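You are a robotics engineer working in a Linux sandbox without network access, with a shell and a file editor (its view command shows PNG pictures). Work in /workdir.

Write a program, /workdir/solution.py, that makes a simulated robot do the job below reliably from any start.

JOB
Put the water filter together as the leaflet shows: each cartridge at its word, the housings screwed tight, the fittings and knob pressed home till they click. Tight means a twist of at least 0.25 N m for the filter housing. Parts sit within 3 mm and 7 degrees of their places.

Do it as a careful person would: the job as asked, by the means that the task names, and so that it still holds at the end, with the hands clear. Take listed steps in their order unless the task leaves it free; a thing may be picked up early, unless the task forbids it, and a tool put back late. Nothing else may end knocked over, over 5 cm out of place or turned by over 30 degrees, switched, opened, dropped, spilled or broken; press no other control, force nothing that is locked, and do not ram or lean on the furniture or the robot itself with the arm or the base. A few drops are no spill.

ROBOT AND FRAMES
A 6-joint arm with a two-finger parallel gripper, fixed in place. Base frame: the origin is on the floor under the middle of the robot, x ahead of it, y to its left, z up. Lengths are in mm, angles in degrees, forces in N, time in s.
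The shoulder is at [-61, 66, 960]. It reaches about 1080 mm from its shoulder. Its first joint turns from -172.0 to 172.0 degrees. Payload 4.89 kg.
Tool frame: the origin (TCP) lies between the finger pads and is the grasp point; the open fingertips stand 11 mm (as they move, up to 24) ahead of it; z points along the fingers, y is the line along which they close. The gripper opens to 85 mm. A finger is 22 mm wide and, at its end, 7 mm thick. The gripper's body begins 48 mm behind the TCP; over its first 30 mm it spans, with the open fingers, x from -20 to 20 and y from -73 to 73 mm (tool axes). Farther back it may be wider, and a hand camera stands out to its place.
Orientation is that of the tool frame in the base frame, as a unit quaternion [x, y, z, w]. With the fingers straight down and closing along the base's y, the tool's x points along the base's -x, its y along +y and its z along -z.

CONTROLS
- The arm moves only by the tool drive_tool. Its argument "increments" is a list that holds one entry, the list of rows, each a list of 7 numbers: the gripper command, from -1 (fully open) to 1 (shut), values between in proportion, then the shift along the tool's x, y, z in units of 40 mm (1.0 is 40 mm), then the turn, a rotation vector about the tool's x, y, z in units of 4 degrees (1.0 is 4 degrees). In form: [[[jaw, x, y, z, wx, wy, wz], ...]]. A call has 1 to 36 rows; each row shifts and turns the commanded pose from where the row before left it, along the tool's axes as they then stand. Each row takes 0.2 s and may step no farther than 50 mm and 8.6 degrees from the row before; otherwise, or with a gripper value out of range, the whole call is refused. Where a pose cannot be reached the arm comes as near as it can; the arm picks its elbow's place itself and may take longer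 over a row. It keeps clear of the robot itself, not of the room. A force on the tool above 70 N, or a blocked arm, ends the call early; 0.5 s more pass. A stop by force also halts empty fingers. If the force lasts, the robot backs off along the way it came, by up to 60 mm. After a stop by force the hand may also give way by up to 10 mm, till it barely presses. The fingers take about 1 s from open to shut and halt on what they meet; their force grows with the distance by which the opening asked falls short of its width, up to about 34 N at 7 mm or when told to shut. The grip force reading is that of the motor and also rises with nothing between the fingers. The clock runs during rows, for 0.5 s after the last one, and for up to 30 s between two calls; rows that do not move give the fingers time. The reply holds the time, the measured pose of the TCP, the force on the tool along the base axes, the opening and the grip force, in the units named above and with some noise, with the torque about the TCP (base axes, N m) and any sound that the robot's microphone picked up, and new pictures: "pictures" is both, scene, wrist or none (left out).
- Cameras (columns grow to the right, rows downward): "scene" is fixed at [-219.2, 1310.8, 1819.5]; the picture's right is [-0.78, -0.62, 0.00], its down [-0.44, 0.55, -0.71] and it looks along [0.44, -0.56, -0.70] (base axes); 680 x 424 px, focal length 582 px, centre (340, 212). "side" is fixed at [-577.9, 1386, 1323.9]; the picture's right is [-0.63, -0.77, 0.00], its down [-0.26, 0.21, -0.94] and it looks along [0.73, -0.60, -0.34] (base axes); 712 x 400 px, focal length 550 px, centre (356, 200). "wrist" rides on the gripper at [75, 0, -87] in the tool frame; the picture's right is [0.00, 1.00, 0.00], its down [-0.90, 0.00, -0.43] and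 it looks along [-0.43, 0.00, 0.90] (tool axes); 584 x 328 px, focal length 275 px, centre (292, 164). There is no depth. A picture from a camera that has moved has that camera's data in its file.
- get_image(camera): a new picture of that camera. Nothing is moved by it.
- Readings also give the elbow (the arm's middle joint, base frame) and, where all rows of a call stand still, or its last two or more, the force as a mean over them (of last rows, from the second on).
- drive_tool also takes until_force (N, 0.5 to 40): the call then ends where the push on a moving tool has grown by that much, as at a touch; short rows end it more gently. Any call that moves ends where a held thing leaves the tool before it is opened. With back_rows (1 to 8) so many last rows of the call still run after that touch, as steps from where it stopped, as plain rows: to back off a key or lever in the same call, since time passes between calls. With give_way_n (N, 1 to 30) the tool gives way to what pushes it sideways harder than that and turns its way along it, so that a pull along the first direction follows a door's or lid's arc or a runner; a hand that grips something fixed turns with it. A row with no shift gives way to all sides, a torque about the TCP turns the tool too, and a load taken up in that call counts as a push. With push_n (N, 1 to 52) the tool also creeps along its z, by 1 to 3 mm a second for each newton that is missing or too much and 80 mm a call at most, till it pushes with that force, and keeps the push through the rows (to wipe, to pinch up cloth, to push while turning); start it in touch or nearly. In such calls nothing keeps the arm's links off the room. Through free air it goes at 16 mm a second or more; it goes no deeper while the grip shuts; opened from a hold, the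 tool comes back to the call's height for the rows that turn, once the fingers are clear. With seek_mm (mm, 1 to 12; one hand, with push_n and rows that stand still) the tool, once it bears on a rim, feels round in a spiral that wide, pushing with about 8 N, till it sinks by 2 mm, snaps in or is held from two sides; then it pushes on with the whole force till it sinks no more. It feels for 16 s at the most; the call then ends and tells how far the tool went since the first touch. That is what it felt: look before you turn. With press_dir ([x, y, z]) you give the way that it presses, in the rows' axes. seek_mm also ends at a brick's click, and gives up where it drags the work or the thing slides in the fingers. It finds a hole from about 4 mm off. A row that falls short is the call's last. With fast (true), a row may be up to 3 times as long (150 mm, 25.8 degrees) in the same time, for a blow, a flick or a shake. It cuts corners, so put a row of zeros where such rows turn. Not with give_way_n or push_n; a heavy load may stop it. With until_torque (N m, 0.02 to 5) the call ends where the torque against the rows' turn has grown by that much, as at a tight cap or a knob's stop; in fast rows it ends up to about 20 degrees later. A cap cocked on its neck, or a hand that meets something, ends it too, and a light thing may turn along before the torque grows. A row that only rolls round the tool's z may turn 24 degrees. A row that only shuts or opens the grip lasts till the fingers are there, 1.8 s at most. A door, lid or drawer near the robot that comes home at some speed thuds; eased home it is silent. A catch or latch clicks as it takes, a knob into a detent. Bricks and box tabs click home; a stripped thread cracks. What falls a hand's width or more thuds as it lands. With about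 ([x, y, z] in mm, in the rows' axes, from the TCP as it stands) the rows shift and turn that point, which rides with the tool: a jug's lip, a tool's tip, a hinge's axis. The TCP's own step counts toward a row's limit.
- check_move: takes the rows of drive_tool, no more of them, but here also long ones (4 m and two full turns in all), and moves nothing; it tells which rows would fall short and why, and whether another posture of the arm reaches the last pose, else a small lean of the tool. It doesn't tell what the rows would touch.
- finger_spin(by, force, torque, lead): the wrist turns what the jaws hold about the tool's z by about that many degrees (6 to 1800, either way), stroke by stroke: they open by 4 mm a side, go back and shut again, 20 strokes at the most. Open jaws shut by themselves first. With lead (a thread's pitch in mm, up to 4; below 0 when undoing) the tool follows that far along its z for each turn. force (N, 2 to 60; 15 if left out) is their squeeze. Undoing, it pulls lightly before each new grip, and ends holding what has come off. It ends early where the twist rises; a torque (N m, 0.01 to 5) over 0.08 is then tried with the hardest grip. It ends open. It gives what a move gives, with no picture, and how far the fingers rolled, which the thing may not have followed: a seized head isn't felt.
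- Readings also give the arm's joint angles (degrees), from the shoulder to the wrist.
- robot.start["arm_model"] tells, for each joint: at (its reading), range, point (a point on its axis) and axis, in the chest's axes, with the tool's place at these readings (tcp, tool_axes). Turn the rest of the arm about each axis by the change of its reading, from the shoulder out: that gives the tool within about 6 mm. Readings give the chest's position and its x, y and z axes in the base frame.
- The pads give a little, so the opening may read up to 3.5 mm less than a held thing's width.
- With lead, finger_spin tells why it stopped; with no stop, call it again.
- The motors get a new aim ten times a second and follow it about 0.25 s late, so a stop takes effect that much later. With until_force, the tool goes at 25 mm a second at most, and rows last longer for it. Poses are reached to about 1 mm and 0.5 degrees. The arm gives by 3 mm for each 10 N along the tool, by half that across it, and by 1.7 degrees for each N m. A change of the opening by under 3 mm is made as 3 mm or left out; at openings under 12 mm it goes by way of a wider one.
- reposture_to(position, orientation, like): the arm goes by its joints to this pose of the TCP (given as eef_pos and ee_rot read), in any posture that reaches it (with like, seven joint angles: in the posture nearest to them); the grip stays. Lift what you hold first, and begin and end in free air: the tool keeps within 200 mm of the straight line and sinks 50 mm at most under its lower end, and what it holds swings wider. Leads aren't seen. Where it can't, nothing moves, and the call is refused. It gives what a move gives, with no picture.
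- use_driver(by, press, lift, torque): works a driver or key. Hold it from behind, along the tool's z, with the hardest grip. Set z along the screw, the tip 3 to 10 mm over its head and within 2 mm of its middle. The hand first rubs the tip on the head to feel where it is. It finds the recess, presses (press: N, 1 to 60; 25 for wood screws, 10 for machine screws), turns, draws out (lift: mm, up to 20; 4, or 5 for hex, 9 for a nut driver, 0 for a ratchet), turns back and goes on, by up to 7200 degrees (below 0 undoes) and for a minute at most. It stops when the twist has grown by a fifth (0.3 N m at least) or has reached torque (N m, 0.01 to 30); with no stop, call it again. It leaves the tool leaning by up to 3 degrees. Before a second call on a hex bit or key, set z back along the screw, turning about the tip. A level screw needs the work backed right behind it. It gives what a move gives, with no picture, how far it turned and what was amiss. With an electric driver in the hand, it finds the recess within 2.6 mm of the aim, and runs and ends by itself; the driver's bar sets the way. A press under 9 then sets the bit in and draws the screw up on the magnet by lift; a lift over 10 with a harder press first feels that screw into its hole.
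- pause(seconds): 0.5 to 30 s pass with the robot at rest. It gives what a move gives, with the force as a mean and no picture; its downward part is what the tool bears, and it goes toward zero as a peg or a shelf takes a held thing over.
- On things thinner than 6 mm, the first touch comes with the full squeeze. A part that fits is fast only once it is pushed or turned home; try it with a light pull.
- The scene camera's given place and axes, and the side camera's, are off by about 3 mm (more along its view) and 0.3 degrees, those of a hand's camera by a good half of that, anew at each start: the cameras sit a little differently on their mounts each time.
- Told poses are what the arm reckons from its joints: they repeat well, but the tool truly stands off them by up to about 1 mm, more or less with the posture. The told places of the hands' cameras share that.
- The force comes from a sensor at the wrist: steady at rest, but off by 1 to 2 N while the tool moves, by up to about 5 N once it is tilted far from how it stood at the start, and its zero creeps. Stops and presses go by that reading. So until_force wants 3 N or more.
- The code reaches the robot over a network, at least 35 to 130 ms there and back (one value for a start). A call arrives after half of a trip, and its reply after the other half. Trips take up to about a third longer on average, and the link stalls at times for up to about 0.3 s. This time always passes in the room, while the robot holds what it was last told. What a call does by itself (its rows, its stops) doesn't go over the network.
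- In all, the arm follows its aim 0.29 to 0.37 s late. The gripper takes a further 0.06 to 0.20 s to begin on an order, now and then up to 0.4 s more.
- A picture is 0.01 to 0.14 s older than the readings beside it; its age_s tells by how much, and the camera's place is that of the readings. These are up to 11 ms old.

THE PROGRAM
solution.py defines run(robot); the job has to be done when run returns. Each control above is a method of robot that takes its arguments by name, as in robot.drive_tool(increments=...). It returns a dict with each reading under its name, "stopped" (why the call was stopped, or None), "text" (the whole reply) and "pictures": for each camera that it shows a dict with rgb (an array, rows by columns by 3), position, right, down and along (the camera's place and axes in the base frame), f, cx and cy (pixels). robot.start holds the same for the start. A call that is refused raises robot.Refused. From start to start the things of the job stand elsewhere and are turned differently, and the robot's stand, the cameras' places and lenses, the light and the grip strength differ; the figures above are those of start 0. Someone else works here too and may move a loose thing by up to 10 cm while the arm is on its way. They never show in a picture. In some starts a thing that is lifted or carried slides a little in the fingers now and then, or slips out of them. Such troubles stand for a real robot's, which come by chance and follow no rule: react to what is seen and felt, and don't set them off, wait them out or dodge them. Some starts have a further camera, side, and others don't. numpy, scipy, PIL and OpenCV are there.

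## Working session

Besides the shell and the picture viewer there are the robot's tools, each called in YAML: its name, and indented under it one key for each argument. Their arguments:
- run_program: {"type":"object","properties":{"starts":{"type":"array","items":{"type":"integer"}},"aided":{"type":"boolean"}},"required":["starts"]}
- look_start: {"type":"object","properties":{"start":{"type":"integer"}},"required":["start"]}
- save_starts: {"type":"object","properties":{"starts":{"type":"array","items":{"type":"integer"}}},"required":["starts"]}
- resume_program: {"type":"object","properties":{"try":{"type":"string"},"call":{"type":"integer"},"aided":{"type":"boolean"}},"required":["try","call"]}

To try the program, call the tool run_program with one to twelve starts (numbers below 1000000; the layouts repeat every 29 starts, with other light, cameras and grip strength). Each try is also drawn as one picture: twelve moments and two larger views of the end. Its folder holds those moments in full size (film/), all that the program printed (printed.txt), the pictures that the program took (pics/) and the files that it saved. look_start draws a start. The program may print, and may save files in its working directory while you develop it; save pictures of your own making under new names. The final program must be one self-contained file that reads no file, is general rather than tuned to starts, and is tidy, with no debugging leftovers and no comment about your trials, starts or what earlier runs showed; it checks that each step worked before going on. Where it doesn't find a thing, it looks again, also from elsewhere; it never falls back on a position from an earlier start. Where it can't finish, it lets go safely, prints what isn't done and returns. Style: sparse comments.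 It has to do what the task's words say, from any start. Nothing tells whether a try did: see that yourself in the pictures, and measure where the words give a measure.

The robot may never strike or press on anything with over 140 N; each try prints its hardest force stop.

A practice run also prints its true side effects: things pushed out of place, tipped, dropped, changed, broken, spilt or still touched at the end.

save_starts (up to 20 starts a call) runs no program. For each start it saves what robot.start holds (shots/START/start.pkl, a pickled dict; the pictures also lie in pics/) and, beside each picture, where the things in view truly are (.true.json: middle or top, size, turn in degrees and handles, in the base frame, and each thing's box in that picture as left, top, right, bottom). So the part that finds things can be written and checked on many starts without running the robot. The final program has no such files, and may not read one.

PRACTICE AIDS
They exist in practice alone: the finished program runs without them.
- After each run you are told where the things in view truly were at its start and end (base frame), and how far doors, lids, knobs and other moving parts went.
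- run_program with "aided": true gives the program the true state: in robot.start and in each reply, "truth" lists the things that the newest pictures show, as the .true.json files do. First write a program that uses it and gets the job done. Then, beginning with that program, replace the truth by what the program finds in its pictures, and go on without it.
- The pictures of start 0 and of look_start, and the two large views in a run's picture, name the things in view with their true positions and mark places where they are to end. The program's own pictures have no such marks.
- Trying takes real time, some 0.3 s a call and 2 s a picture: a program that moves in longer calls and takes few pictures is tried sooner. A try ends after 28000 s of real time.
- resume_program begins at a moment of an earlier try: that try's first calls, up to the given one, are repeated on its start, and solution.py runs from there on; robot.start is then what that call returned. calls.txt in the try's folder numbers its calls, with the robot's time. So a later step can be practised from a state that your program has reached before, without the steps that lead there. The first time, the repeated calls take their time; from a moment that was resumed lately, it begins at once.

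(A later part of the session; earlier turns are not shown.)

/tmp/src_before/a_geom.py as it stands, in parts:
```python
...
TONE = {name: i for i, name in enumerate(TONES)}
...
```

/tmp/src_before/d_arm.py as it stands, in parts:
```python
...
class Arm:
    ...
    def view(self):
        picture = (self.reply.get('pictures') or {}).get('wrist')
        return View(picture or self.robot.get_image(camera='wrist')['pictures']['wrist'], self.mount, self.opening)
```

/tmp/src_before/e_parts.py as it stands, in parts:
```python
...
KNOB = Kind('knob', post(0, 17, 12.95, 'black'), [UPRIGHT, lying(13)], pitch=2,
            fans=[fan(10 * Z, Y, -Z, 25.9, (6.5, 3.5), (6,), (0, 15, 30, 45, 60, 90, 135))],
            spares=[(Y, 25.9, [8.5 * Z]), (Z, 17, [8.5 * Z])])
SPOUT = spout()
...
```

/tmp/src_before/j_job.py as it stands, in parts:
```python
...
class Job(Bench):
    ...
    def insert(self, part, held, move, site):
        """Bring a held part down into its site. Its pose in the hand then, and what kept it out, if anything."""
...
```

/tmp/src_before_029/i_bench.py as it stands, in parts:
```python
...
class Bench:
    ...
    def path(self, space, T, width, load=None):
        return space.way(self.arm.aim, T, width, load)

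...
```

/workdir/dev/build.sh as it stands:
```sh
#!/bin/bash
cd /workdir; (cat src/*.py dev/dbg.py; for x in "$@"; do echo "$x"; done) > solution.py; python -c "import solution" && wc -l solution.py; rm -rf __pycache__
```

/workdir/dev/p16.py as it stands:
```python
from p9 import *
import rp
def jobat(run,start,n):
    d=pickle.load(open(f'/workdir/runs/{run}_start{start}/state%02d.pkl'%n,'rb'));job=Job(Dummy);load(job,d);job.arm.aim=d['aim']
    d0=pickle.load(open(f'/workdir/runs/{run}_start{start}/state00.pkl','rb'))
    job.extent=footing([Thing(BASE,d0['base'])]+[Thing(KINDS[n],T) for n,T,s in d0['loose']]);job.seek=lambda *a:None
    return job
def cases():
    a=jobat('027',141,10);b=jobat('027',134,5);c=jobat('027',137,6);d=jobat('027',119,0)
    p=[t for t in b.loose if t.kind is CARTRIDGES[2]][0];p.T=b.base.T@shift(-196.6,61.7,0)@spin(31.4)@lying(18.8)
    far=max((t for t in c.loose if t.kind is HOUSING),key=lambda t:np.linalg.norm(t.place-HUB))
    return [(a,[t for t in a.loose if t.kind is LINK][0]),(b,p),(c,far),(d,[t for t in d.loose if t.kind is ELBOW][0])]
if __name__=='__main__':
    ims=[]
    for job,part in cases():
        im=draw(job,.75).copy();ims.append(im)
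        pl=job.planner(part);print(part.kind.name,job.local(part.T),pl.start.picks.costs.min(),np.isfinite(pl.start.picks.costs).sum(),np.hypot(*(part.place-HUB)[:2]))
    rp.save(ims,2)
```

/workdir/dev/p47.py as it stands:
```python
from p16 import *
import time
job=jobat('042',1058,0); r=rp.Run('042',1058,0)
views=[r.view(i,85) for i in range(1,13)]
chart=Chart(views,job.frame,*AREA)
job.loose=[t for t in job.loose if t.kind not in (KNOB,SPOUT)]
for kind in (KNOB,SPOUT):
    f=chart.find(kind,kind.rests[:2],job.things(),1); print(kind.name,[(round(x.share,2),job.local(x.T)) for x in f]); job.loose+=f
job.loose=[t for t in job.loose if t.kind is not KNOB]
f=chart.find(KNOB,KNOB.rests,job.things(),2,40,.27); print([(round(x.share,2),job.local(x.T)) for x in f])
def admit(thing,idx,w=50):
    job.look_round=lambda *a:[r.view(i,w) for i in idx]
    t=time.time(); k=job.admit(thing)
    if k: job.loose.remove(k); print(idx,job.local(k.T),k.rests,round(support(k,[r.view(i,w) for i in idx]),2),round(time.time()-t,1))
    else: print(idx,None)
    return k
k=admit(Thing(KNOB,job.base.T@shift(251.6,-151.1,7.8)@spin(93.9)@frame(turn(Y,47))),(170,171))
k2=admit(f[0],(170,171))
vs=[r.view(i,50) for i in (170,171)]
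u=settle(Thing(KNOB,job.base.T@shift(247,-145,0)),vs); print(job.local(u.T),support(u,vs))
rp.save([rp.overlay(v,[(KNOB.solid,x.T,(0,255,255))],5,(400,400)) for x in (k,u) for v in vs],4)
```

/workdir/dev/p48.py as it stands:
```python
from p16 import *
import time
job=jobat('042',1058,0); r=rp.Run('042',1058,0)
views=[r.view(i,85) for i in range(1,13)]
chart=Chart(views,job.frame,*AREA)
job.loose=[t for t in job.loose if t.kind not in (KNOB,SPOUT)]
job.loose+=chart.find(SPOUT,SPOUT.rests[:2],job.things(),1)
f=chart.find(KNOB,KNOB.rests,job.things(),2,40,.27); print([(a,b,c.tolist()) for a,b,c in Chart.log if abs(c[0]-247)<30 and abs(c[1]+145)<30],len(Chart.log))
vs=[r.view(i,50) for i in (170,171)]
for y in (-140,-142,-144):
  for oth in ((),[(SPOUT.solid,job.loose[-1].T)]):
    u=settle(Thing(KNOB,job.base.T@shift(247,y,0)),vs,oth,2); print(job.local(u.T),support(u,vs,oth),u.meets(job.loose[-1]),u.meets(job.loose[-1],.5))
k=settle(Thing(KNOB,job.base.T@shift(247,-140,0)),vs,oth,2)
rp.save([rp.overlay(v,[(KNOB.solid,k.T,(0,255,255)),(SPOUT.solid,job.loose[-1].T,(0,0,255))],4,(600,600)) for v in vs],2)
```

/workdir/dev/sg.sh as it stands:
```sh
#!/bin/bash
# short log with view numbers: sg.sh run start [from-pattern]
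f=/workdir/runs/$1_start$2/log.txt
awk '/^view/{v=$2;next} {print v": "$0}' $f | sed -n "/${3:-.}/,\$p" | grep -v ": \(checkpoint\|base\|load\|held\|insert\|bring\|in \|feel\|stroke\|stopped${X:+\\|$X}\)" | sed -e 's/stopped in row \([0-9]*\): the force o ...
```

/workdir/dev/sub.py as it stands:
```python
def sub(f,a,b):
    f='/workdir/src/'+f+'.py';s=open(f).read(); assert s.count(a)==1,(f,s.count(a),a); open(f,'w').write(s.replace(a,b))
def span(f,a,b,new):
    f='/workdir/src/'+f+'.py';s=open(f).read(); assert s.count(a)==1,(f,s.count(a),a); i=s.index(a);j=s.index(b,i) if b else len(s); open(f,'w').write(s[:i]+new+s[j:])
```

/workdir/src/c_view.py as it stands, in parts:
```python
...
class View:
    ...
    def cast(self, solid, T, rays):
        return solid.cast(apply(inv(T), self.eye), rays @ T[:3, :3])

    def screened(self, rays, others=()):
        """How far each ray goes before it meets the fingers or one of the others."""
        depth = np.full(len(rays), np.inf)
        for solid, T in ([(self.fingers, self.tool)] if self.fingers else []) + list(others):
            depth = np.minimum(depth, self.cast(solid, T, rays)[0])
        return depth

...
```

```bash
cd /workdir/dev; export OMP_NUM_THREADS=1; cat > /tmp/e.py <<'E'
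import sys; sys.path.insert(0,'/workdir/dev')
from sub import sub
sub('c_view','''        keep = keep[view.screened(rays, others).reshape(2, -1).min(0) > reach[keep]]
''','''        clear = view.screened(rays, others).reshape(2, -1).min(0) > reach[keep]
        for other, S in others:
            if other.mirrors and len(keep):
                rays = view.rays(uv[keep] + 2 * normal[keep])
                clear &= np.isinf(view.cast(other, S, rays)[0])
        keep = keep[clear]
''')
sub('a_geom','''        lines = []
        for k, (a, b, r, bore, _, ends)''','''        self.mirrors = np.mean(self.tone == TONE['metal']) > .5
        lines = []
        for k, (a, b, r, bore, _, ends)''')
sub('i_bench','(KNOB, 1), (SPOUT, 1)]','(SPOUT, 1), (KNOB, 1)]')
E
python /tmp/e.py; ./build.sh; python p48.py; sed -i 's/for kind in (KNOB,SPOUT):/for kind in (SPOUT,KNOB):/' p47.py; python p47.py
```

```text
2677 solution.py
[(np.float64(0.3), 0.51, [248.0, -145.0, 13.0]), (np.float64(0.18), 0.48, [240.0, -124.0, 13.0]), (np.float64(0.56), 0.48, [248.0, -142.0, 9.0]), (np.float64(0.2), 0.46, [249.0, -135.0, 8.0]), (np.float64(0.55), 0.45, [248.0, -142.0, 9.0])] 56
(array([ 247.5, -141.9,   -0. ]), 'tilt', 0.0, 'yaw', 0.0) 0.3605871105351351 False False
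(array([ 247.8, -141.7,   -0. ]), 'tilt', 0.0, 'yaw', 0.0) 0.4262431266508702 False False
(array([ 247.5, -141.9,    0. ]), 'tilt', 0.0, 'yaw', 0.0) 0.360143146433404 False False
(array([ 247.8, -141.7,    0. ]), 'tilt', 0.0, 'yaw', 0.0) 0.4259317550319203 False False
(array([ 247.5, -141.9,    0. ]), 'tilt', 0.0, 'yaw', 0.0) 0.36031667680813284 False False
(array([ 247.8, -141.7,    0. ]), 'tilt', 0.0, 'yaw', 0.0) 0.4258225776835019 False False
spout [(np.float64(0.54), (array([330.3, -76.1,  12.3]), 'tilt', 94.1, 'yaw', -153.5))]
knob [(np.float64(0.43), (array([-389.5,   49.8,   13.1]), 'tilt', 90.3, 'yaw', -83.2))]
[(np.float64(0.56), (array([ 247.7, -141.9,    0. ]), 'tilt', 0.0, 'yaw', 0.0)), (np.float64(0.43), (array([-389.5,   49.8,   13.1]), 'tilt', 90.3, 'yaw', -83.2))]
(170, 171) None
(170, 171) (array([ 247.8, -141.7,   -0.3]), 'tilt', 0.1, 'yaw', 179.7) True 0.35 3.3
(array([ 248. , -148.7,   -0. ]), 'tilt', 0.0, 'yaw', 0.0) 0.36968004904641616Traceback (most recent call last):
  File "/workdir/dev/p47.py", line 21, in <module>
    rp.save([rp.overlay(v,[(KNOB.solid,x.T,(0,255,255))],5,(400,400)) for x in (k,u) for v in vs],4)
                                       ^^^
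AttributeError: 'NoneType' object has no attribute 'T'
```

run_program:
  starts: [1058,1087,1090,1100]

```text
start 1058: the program ran to its end; ended at 956 s after 345 calls; force stops 0; side effects: none; picture: runs/043_start1058/film.png
truly, at the start (base frame, mm): filter base middle [528.0, -552.0, 767.0], turned -180.0 degrees; housing seal middle [614.0, -411.0, 755.0], turned -176.0 degrees; silt cartridge middle [732.0, -697.0, 783.0], turned -94.0 degrees; housing seal middle [526.0, -417.0, 755.0], turned -176.0 degrees; carbon cartridge middle [707.0, -429.0, 783.0], turned 167.0 degrees; housing seal middle [439.0, -424.0, 755.0], turned -176.0 degrees; mineral cartridge middle [747.0, -586.0, 783.0], turned -8.0 degrees; link tube middle [321.0, -703.0, 763.0], turned 45.0 degrees; link tube middle [268.0, -870.0, 763.0], turned -90.0 degrees; filter housing middle [802.0, -441.0, 768.0], turned -35.0 degrees; filter housing middle [858.0, -593.0, 768.0], turned -34.0 degrees; filter housing middle [836.0, -696.0, 768.0], turned -159.0 degrees; inlet elbow middle [121.0, -638.0, 748.0], turned 80.0 degrees; drain stopper middle [206.0, -725.0, 748.0], turned 142.0 degrees; pressure gauge middle [410.0, -664.0, 758.0], turned -14.0 degrees; filter spout middle [245.0, -432.0, 749.0], turned 4.0 degrees
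truly, at the end (base frame, mm): filter base middle [528.0, -553.0, 767.0], turned -180.0 degrees; housing seal middle [614.0, -585.0, 771.0], turned -178.0 degrees; silt cartridge middle [614.0, -585.0, 811.0], turned -79.0 degrees; housing seal middle [528.0, -585.0, 771.0], turned -159.0 degrees; carbon cartridge middle [528.0, -584.0, 811.0], turned -178.0 degrees; housing seal middle [442.0, -585.0, 771.0], turned 105.0 degrees; mineral cartridge middle [443.0, -585.0, 811.0], turned -8.0 degrees; link tube middle [583.0, -511.0, 791.0], turned 0.0 degrees; link tube middle [474.0, -511.0, 791.0], turned -180.0 degrees; filter housing middle [614.0, -585.0, 823.0], turned 53.0 degrees; filter housing middle [442.0, -585.0, 823.0], turned -126.0 degrees; filter housing middle [528.0, -585.0, 823.0], turned 108.0 degrees; inlet elbow middle [667.0, -510.0, 787.0], turned -174.0 degrees; drain stopper middle [628.0, -511.0, 782.0], turned 90.0 degrees; pressure gauge middle [528.0, -511.0, 786.0], turned -180.0 degrees; filter spout middle [398.0, -492.0, 832.0], turned 178.0 degrees
The water filter is assembled.

start 1087: the program ran to its end; ended at 877 s after 316 calls; force stops 0; side effects: none; picture: runs/043_start1087/film.png
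truly, at the start (base frame, mm): filter base middle [528.0, -552.0, 767.0], turned -180.0 degrees; housing seal middle [614.0, -411.0, 755.0], turned -176.0 degrees; silt cartridge middle [732.0, -697.0, 783.0], turned -94.0 degrees; housing seal middle [526.0, -417.0, 755.0], turned -176.0 degrees; carbon cartridge middle [707.0, -429.0, 783.0], turned 167.0 degrees; housing seal middle [439.0, -424.0, 755.0], turned -176.0 degrees; mineral cartridge middle [747.0, -586.0, 783.0], turned -8.0 degrees; link tube middle [321.0, -703.0, 763.0], turned 45.0 degrees; link tube middle [268.0, -870.0, 763.0], turned -90.0 degrees; filter housing middle [802.0, -441.0, 768.0], turned -35.0 degrees; filter housing middle [858.0, -593.0, 768.0], turned -34.0 degrees; filter housing middle [836.0, -696.0, 768.0], turned -159.0 degrees; inlet elbow middle [121.0, -638.0, 748.0], turned 80.0 degrees; drain stopper middle [206.0, -725.0, 748.0], turned 142.0 degrees; pressure gauge middle [410.0, -664.0, 758.0], turned -14.0 degrees; filter spout middle [245.0, -432.0, 749.0], turned 4.0 degrees
truly, at the end (base frame, mm): filter base middle [527.0, -551.0, 767.0], turned -180.0 degrees; housing seal middle [613.0, -583.0, 771.0], turned -177.0 degrees; silt cartridge middle [613.0, -582.0, 811.0], turned -79.0 degrees; housing seal middle [527.0, -583.0, 771.0], turned -142.0 degrees; carbon cartridge middle [527.0, -583.0, 811.0], turned -177.0 degrees; housing seal middle [440.0, -583.0, 771.0], turned -158.0 degrees; mineral cartridge middle [441.0, -583.0, 811.0], turned 7.0 degrees; link tube middle [581.0, -509.0, 791.0], turned 0.0 degrees; link tube middle [473.0, -509.0, 791.0], turned -180.0 degrees; filter housing middle [613.0, -583.0, 823.0], turned 69.0 degrees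; filter housing middle [441.0, -583.0, 823.0], turned -124.0 degrees; filter housing middle [527.0, -583.0, 823.0], turned 106.0 degrees; inlet elbow middle [665.0, -508.0, 787.0], turned -177.0 degrees; drain stopper middle [627.0, -508.0, 782.0], turned 86.0 degrees; pressure gauge middle [527.0, -509.0, 786.0], turned -179.0 degrees; filter spout middle [396.0, -490.0, 832.0], turned 180.0 degrees
The water filter is assembled.

start 1090: the program ran to its end; ended at 1051 s after 378 calls; force stops 0; side effects: none; picture: runs/043_start1090/film.png
truly, at the start (base frame, mm): filter base middle [441.0, 504.0, 767.0], turned -88.0 degrees; housing seal middle [300.0, 634.0, 755.0], turned -100.0 degrees; silt cartridge middle [519.0, 704.0, 783.0], turned 2.0 degrees; housing seal middle [284.0, 547.0, 755.0], turned -100.0 degrees; carbon cartridge middle [325.0, 716.0, 783.0], turned -7.0 degrees; housing seal middle [268.0, 461.0, 755.0], turned -100.0 degrees; mineral cartridge middle [387.0, 719.0, 783.0], turned 16.0 degrees; link tube middle [527.0, 126.0, 763.0], turned -76.0 degrees; link tube middle [559.0, 336.0, 763.0], turned -178.0 degrees; filter housing middle [314.0, 798.0, 789.0], turned -79.0 degrees; filter housing middle [412.0, 810.0, 789.0], turned -89.0 degrees; filter housing middle [580.0, 871.0, 768.0], turned -27.0 degrees; inlet elbow middle [305.0, 161.0, 748.0], turned -62.0 degrees; drain stopper middle [550.0, 429.0, 748.0], turned 59.0 degrees; pressure gauge middle [567.0, 486.0, 758.0], turned -91.0 degrees; filter spout middle [269.0, 316.0, 756.0], turned -108.0 degrees
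truly, at the end (base frame, mm): filter base middle [442.0, 504.0, 767.0], turned -88.0 degrees; housing seal middle [472.0, 591.0, 771.0], turned -67.0 degrees; silt cartridge middle [471.0, 591.0, 811.0], turned 32.0 degrees; housing seal middle [474.0, 504.0, 771.0], turned -88.0 degrees; carbon cartridge middle [474.0, 505.0, 811.0], turned -22.0 degrees; housing seal middle [478.0, 420.0, 771.0], turned -87.0 degrees; mineral cartridge middle [477.0, 419.0, 811.0], turned 16.0 degrees; link tube middle [402.0, 448.0, 791.0], turned -88.0 degrees; link tube middle [398.0, 558.0, 791.0], turned 92.0 degrees; filter housing middle [471.0, 591.0, 823.0], turned -72.0 degrees; filter housing middle [474.0, 505.0, 823.0], turned -95.0 degrees; filter housing middle [477.0, 419.0, 823.0], turned -18.0 degrees; inlet elbow middle [395.0, 641.0, 787.0], turned -88.0 degrees; drain stopper middle [397.0, 603.0, 782.0], turned -177.0 degrees; pressure gauge middle [400.0, 503.0, 786.0], turned -88.0 degrees; filter spout middle [385.0, 371.0, 832.0], turned -88.0 degrees
The water filter is assembled.

start 1100: the program ran to its end; ended at 866 s after 325 calls; force stops 0; side effects: none; picture: runs/043_start1100/film.png
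truly, at the start (base frame, mm): filter base middle [520.0, -474.0, 767.0], turned 179.0 degrees; housing seal middle [608.0, -335.0, 755.0], turned -178.0 degrees; silt cartridge middle [581.0, -634.0, 783.0], turned -27.0 degrees; housing seal middle [520.0, -338.0, 755.0], turned -178.0 degrees; carbon cartridge middle [705.0, -345.0, 783.0], turned 169.0 degrees; housing seal middle [432.0, -342.0, 755.0], turned -178.0 degrees; mineral cartridge middle [714.0, -469.0, 783.0], turned 62.0 degrees; link tube middle [388.0, -601.0, 763.0], turned -114.0 degrees; link tube middle [328.0, -626.0, 763.0], turned -167.0 degrees; filter housing middle [815.0, -393.0, 768.0], turned 141.0 degrees; filter housing middle [788.0, -500.0, 789.0], turned -178.0 degrees; filter housing middle [735.0, -621.0, 768.0], turned 11.0 degrees; inlet elbow middle [221.0, -658.0, 748.0], turned 19.0 degrees; drain stopper middle [115.0, -356.0, 748.0], turned 105.0 degrees; pressure gauge middle [294.0, -332.0, 758.0], turned -135.0 degrees; filter spout middle [369.0, -461.0, 768.0], turned 13.0 degrees
truly, at the end (base frame, mm): filter base middle [519.0, -473.0, 767.0], turned 180.0 degrees; housing seal middle [606.0, -506.0, 771.0], turned 165.0 degrees; silt cartridge middle [605.0, -506.0, 811.0], turned -12.0 degrees; housing seal middle [519.0, -505.0, 771.0], turned 154.0 degrees; carbon cartridge middle [519.0, -505.0, 811.0], turned 125.0 degrees; housing seal middle [434.0, -504.0, 771.0], turned 153.0 degrees; mineral cartridge middle [433.0, -504.0, 811.0], turned 32.0 degrees; link tube middle [574.0, -432.0, 791.0], turned -1.0 degrees; link tube middle [465.0, -431.0, 791.0], turned 179.0 degrees; filter housing middle [433.0, -505.0, 823.0], turned 122.0 degrees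; filter housing middle [605.0, -506.0, 823.0], turned 147.0 degrees; filter housing middle [519.0, -505.0, 823.0], turned 110.0 degrees; inlet elbow middle [658.0, -433.0, 787.0], turned 179.0 degrees; drain stopper middle [620.0, -432.0, 782.0], turned 85.0 degrees; pressure gauge middle [520.0, -431.0, 786.0], turned 179.0 degrees; filter spout middle [389.0, -411.0, 832.0], turned 180.0 degrees
The water filter is assembled.
```

```bash
cd /workdir/dev; sed -n 60,147p ../src/e_parts.py; X=confirm W=170 ./sg.sh 043 1058 | grep -n -i -A14 "CARRY elbow" | head -60
```

```text
    pieces += post(85.5, 85.55, 16.9, tone, bore=10) + post(85.5, 85.55, 6.8, 'hole')
    return Kind(name, pieces, [UPRIGHT, lying(18.8)],
                fans=[fan(z * Z, Y, -Z, 37, (12,), cost=(70 - z) / 14) for z in (70, 56, 42)],
                spares=[(Y, 37, [z * Z for z in (9, 31, 54, 76)])])


def link_pieces():
    pieces = pipe([(-14, 0, 18.4)] + bend(-5.1, 28.2, 8.9, 180, 90) + bend(5.1, 28.2, 8.9, 90, 0) + [(14, 0, 18.4)],
                  5.7, 'green')
    for x in (-14, 14):
        pieces += post(0, 11.5, 4.15, 'white', at=(x, 0)) + post(11.5, 20.4, 6.66, 'green', at=(x, 0))
    return pieces


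def spout():
    path = np.array([(0, -y, z) for y, z in ((0, 32), (0, 100), (1.8, 109), (7.3, 116.7), (15, 121.1), (26, 122.2),
                                             (38.9, 119), (44.4, 108), (44.1, 93))])
    pieces = post(0, 12, 5, 'white') + post(12, 15.5, 11.7, 'metal') + post(15.5, 32.1, 7.7, 'metal')
    fans = [fan(25 * Z, Y, -Z, 15.6, dips=(5, 7), tilts=BOTH_WAYS),
            fan(path[4:6].mean(0), X, -Z, 8.8, (9,), tilts=STEEP, cost=1)]
    fans += [fan(z * Z, Y, -Z, 8.8, dips=(3.1, 5.5), tilts=BOTH_WAYS, cost=z / 60) for z in (44, 60, 76, 90)]
    for a, b in (path[4:6], path[7:9]):
        fans.append(fan((a + b) / 2, np.cross(X, unit(b - a)), unit(b - a), 8.8, dips=(2.6,), tilts=BOTH_WAYS, cost=2))
    runs = (Z, [z * Z for z in (44, 68, 92)] + [path[7:9].mean(0)]), (Y, [path[5]])
    spares = [(turn(run, degrees) @ X, 8.8, centres) for run, centres in runs for degrees in range(0, 180, 30)]
    on_collar, over_edge = [lying(12.3, -1.2, 4.1), lying(12.3, 181.2, 4.1)], [lying(4.4), lying(4.4, 180)]
    return Kind('spout', pieces + pipe(path, 4.2, 'metal'), on_collar + over_edge, 360, fans=fans, spares=spares)


BASE = Kind('base', base_pieces(), [UPRIGHT], 360)
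BLOCK = Kind('block', box((-65, -98, 0), (65, 98, BLOCK_TOP), 'wood'), [UPRIGHT], 180)
RACK = Kind('rack', box((-125, -20.5, 0), (125, -13.5, 11.8), 'wood') + box((-125, 13.5, 0), (125, 20.5, 11.8), 'wood')
            + box((-125, -13.5, 0), (-108, 13.5, 4), 'wood') + box((108, -13.5, 0), (125, 13.5, 4), 'wood'),
            [UPRIGHT], 180)
LEAFLET = Kind('leaflet', box((-210, 0, -1), (210, 297, 0), 'paper', shift(0, 0, 1) @ frame(turn(X, 62)))
               + box((-190, 18, 0), (190, 140, 30), 'paper', edges=False), [UPRIGHT], 360)
SEAL = Kind('seal', post(0, 5, 28.46, 'red', bore=24.2), [UPRIGHT, shift(0, 0, RACK_TOP)],
            fans=[fan((26.3, 0, 4.3), X, -Z, 6.5, (2.5,), tilts=(0,))],
            spares=[(turn(Y, tilt) @ X, 6.5, [(26.3, 0, 4.3)]) for tilt in (0, 22, -22)])
CARTRIDGES = [cartridge('silt cartridge', 'white'), cartridge('carbon cartridge', 'black'),
              cartridge('mineral cartridge', 'orange')]
HOUSING = Kind('housing', post(0, 17.4, 27.8, 'blue', bore=23) + post(17.4, 81.9, 27, 'glass')
               + post(81.9, 95.8, 27.8, 'blue') + post(95.8, 98.2, 26, 'blue'), [UPRIGHT, lying(27.8)],
               fans=[fan(z * Z, Y, -Z, 56.3, (13,), cost=abs(78 - z) / 14) for z in (84, 72, 58)]
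               + [fan(z * Z, Y, -Z, 56.3, (4.5,), tilts=TILTS[5:], cost=4) for z in (68, 44)],
               spares=[(Y, 56.3, [z * Z for z in (10, 36, 62, 88)])])
LINK = Kind('link', link_pieces(), [UPRIGHT, lying(6.9, 90, 1.5)], 180, 1.8,
            [fan(20 * Z, X, -Z, 41.9, (6,), (5,), BOTH_WAYS), fan(37 * Z, Y, -Z, 11.4, (8,), tilts=STEEP, cost=1)],
            [(X, 41.9, [16 * Z, 22 * Z]), (Z, 43, [(x, 0, 21.5) for x in (-8, 8)])])
ELBOW = Kind('elbow', post(0, 11.5, 5.1, 'white') + post(11.5, 36.2, 8, 'blue')
             + rod((0, 0, 28.2), (-22.2, 0, 28.2), 6.7, 'blue') + rod((-22.2, 0, 28.2), (-25, 0, 28.2), 5.5, 'white'),
             [lying(8, 90), lying(8, -90)], 360, 1.8,
             [fan((-8.5, 0, 28.2), X, -Z, 33, (6,), (6,), BOTH_WAYS), fan(28 * Z, Y, -Z, 16, (8,), tilts=STEEP)],
             [(Z, 36.2, [18.1 * Z]), (Z, 13.4, [(-17, 0, 28.2)]), (X, 16, [15 * Z]), (X, 33, [(-8.5, 0, 28.2)]),
              (turn(Y, -42) @ Z, 45, [(-10, 0, 16.8)])])
STOPPER = Kind('stopper', post(0, 11.5, 5, 'white') + post(11.5, 26.5, 7.6, 'red'),
               [lying(7.8), upturned(26.5)], 0, 1.5,
               [fan(21 * Z, Y, -Z, 15.8, (6,), (5.8,)), fan(23.5 * Z, Y, -Z, 15.8, dips=(5.6, 3.5), cost=.5)],
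               [(Y, 15.8, [15 * Z, 21 * Z]), (Z, 27.5, [13.5 * Z])])
GAUGE = Kind('gauge', post(0, 12, 5, 'white') + post(12, 21.2, 7, 'metal') + post(21.2, 34.55, 16.74, 'black')
             + post(34.55, 34.65, 14.9, 'white'),
             [UPRIGHT, shift(0, 0, 8), lying(16.7), upturned(34.65), lying(4.4, pitch=-29)],
             fans=[fan(28 * Z, Y, -Z, 33.3, (7, 4), (6,), (0, 15, 30, 45, 60, 90, 135))],
             spares=[(Y, 33.3, [26 * Z]), (Z, 34.6, [17.3 * Z])], marked=True)
KNOB = Kind('knob', post(0, 17, 12.95, 'black'), [UPRIGHT, lying(13)], pitch=2,
            fans=[fan(10 * Z, Y, -Z, 25.9, (6.5, 3.5), (6,), (0, 15, 30, 45, 60, 90, 135))],
            spares=[(Y, 25.9, [8.5 * Z]), (Z, 17, [8.5 * Z])])
SPOUT = spout()


class Site:
    """A part's place on the base.

    mouth: how far over its home the part first meets the base. drop: from how high it may be let go.
    """

    def __init__(self, kind, x, y, z=DECK, mouth=12, drop=3):
        self.kind, self.home, self.mouth, self.drop = kind, shift(x, y, z), mouth, drop
        self.presses, self.clicked = 0, False


def leaflet_steps():
    return [[Site(SEAL, x, NECK_Y, mouth=17, drop=16.2) for x in NECKS],
            [Site(kind, x, NECK_Y, mouth=26, drop=1) for kind, x in zip(CARTRIDGES, NECKS)],
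            [Site(HOUSING, x, NECK_Y, 40, mouth=74, drop=0) for x in sorted(NECKS, key=abs)],
            [Site(LINK, x, PORT_Y) for x in (-54, 54)],
            [Site(STOPPER, -100, PORT_Y), Site(ELBOW, -130, PORT_Y)],
            [Site(GAUGE, 0, PORT_Y)], [Site(KNOB, 98, PORT_Y, 30, mouth=11)], [Site(SPOUT, 130, PORT_Y)]]
79:116: CARRY elbow ([423, 72, 7]) t 90 y 169.9) to ([-130, -42, 28]) t 0 y 135.0) seated cost 15.9 gape 51.0 tilts [30. 60]
80-118: pick elbow short 1.0 None opening 33.3 33 F [-3.59 0.92 2]
81-121: seated elbow 0.62 1 [0.1 2.1 0.1 135]
82:121: CARRY elbow ([-130. , -42. , 30]) t 0 y 135.2) to ([-130, -42, 28]) t 0 y 0.0) seated cost 7.5 gape 45.0 tilts [0. 0]
83-122: seated elbow 0.7 1 [0. -1. 0.3 134]
84-123: seated elbow 0.62 1 [0.1 -0.5 0.4 133]
85-123: pick elbow short 0.7 None opening 33.3 33 F [1.02 0.72 0.6 ]
86-126: seated elbow 0.73 1 [0. -0.7 0.4 3]
87-127: seated elbow 0.72 1 [0. 0.5 0.1 4]
88-127: press 26 [0.5 -0.1 2. ] F@14 [0.7 1.2 2] [heard: snap]
89-128: seated elbow 0.79 1 [0. -0.8 0.2 4. ]
90-128: DONE elbow 784.4
91-128: CARRY gauge ([118. , 111, -0]) t 0 y 0.2) to ([0, -42, 28]) t 0 y -0.0) seated cost 2.0 gape 51.3 tilts [0. 0]
92-129: CARRY gauge ([117, 111, -0]) t 0 y 166.2) to ([0, -42, 28]) t 0 y 0.0) seated cost 2.6 gape 51.3 tilts [15. 15]
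93-131: pick gauge short 1.4 None opening 33.9 33.3 F [3.12 -0.31 -0]
94-134: seated gauge 0.62 1 [0. 1.4 0.3 0]
95-135: seated gauge 0.69 1 [0. 2.2 0.1 -0]
96-135: press 26 [0.4 0.2 0] F@14 [1.2 -0.4 3] [heard: snap]
```

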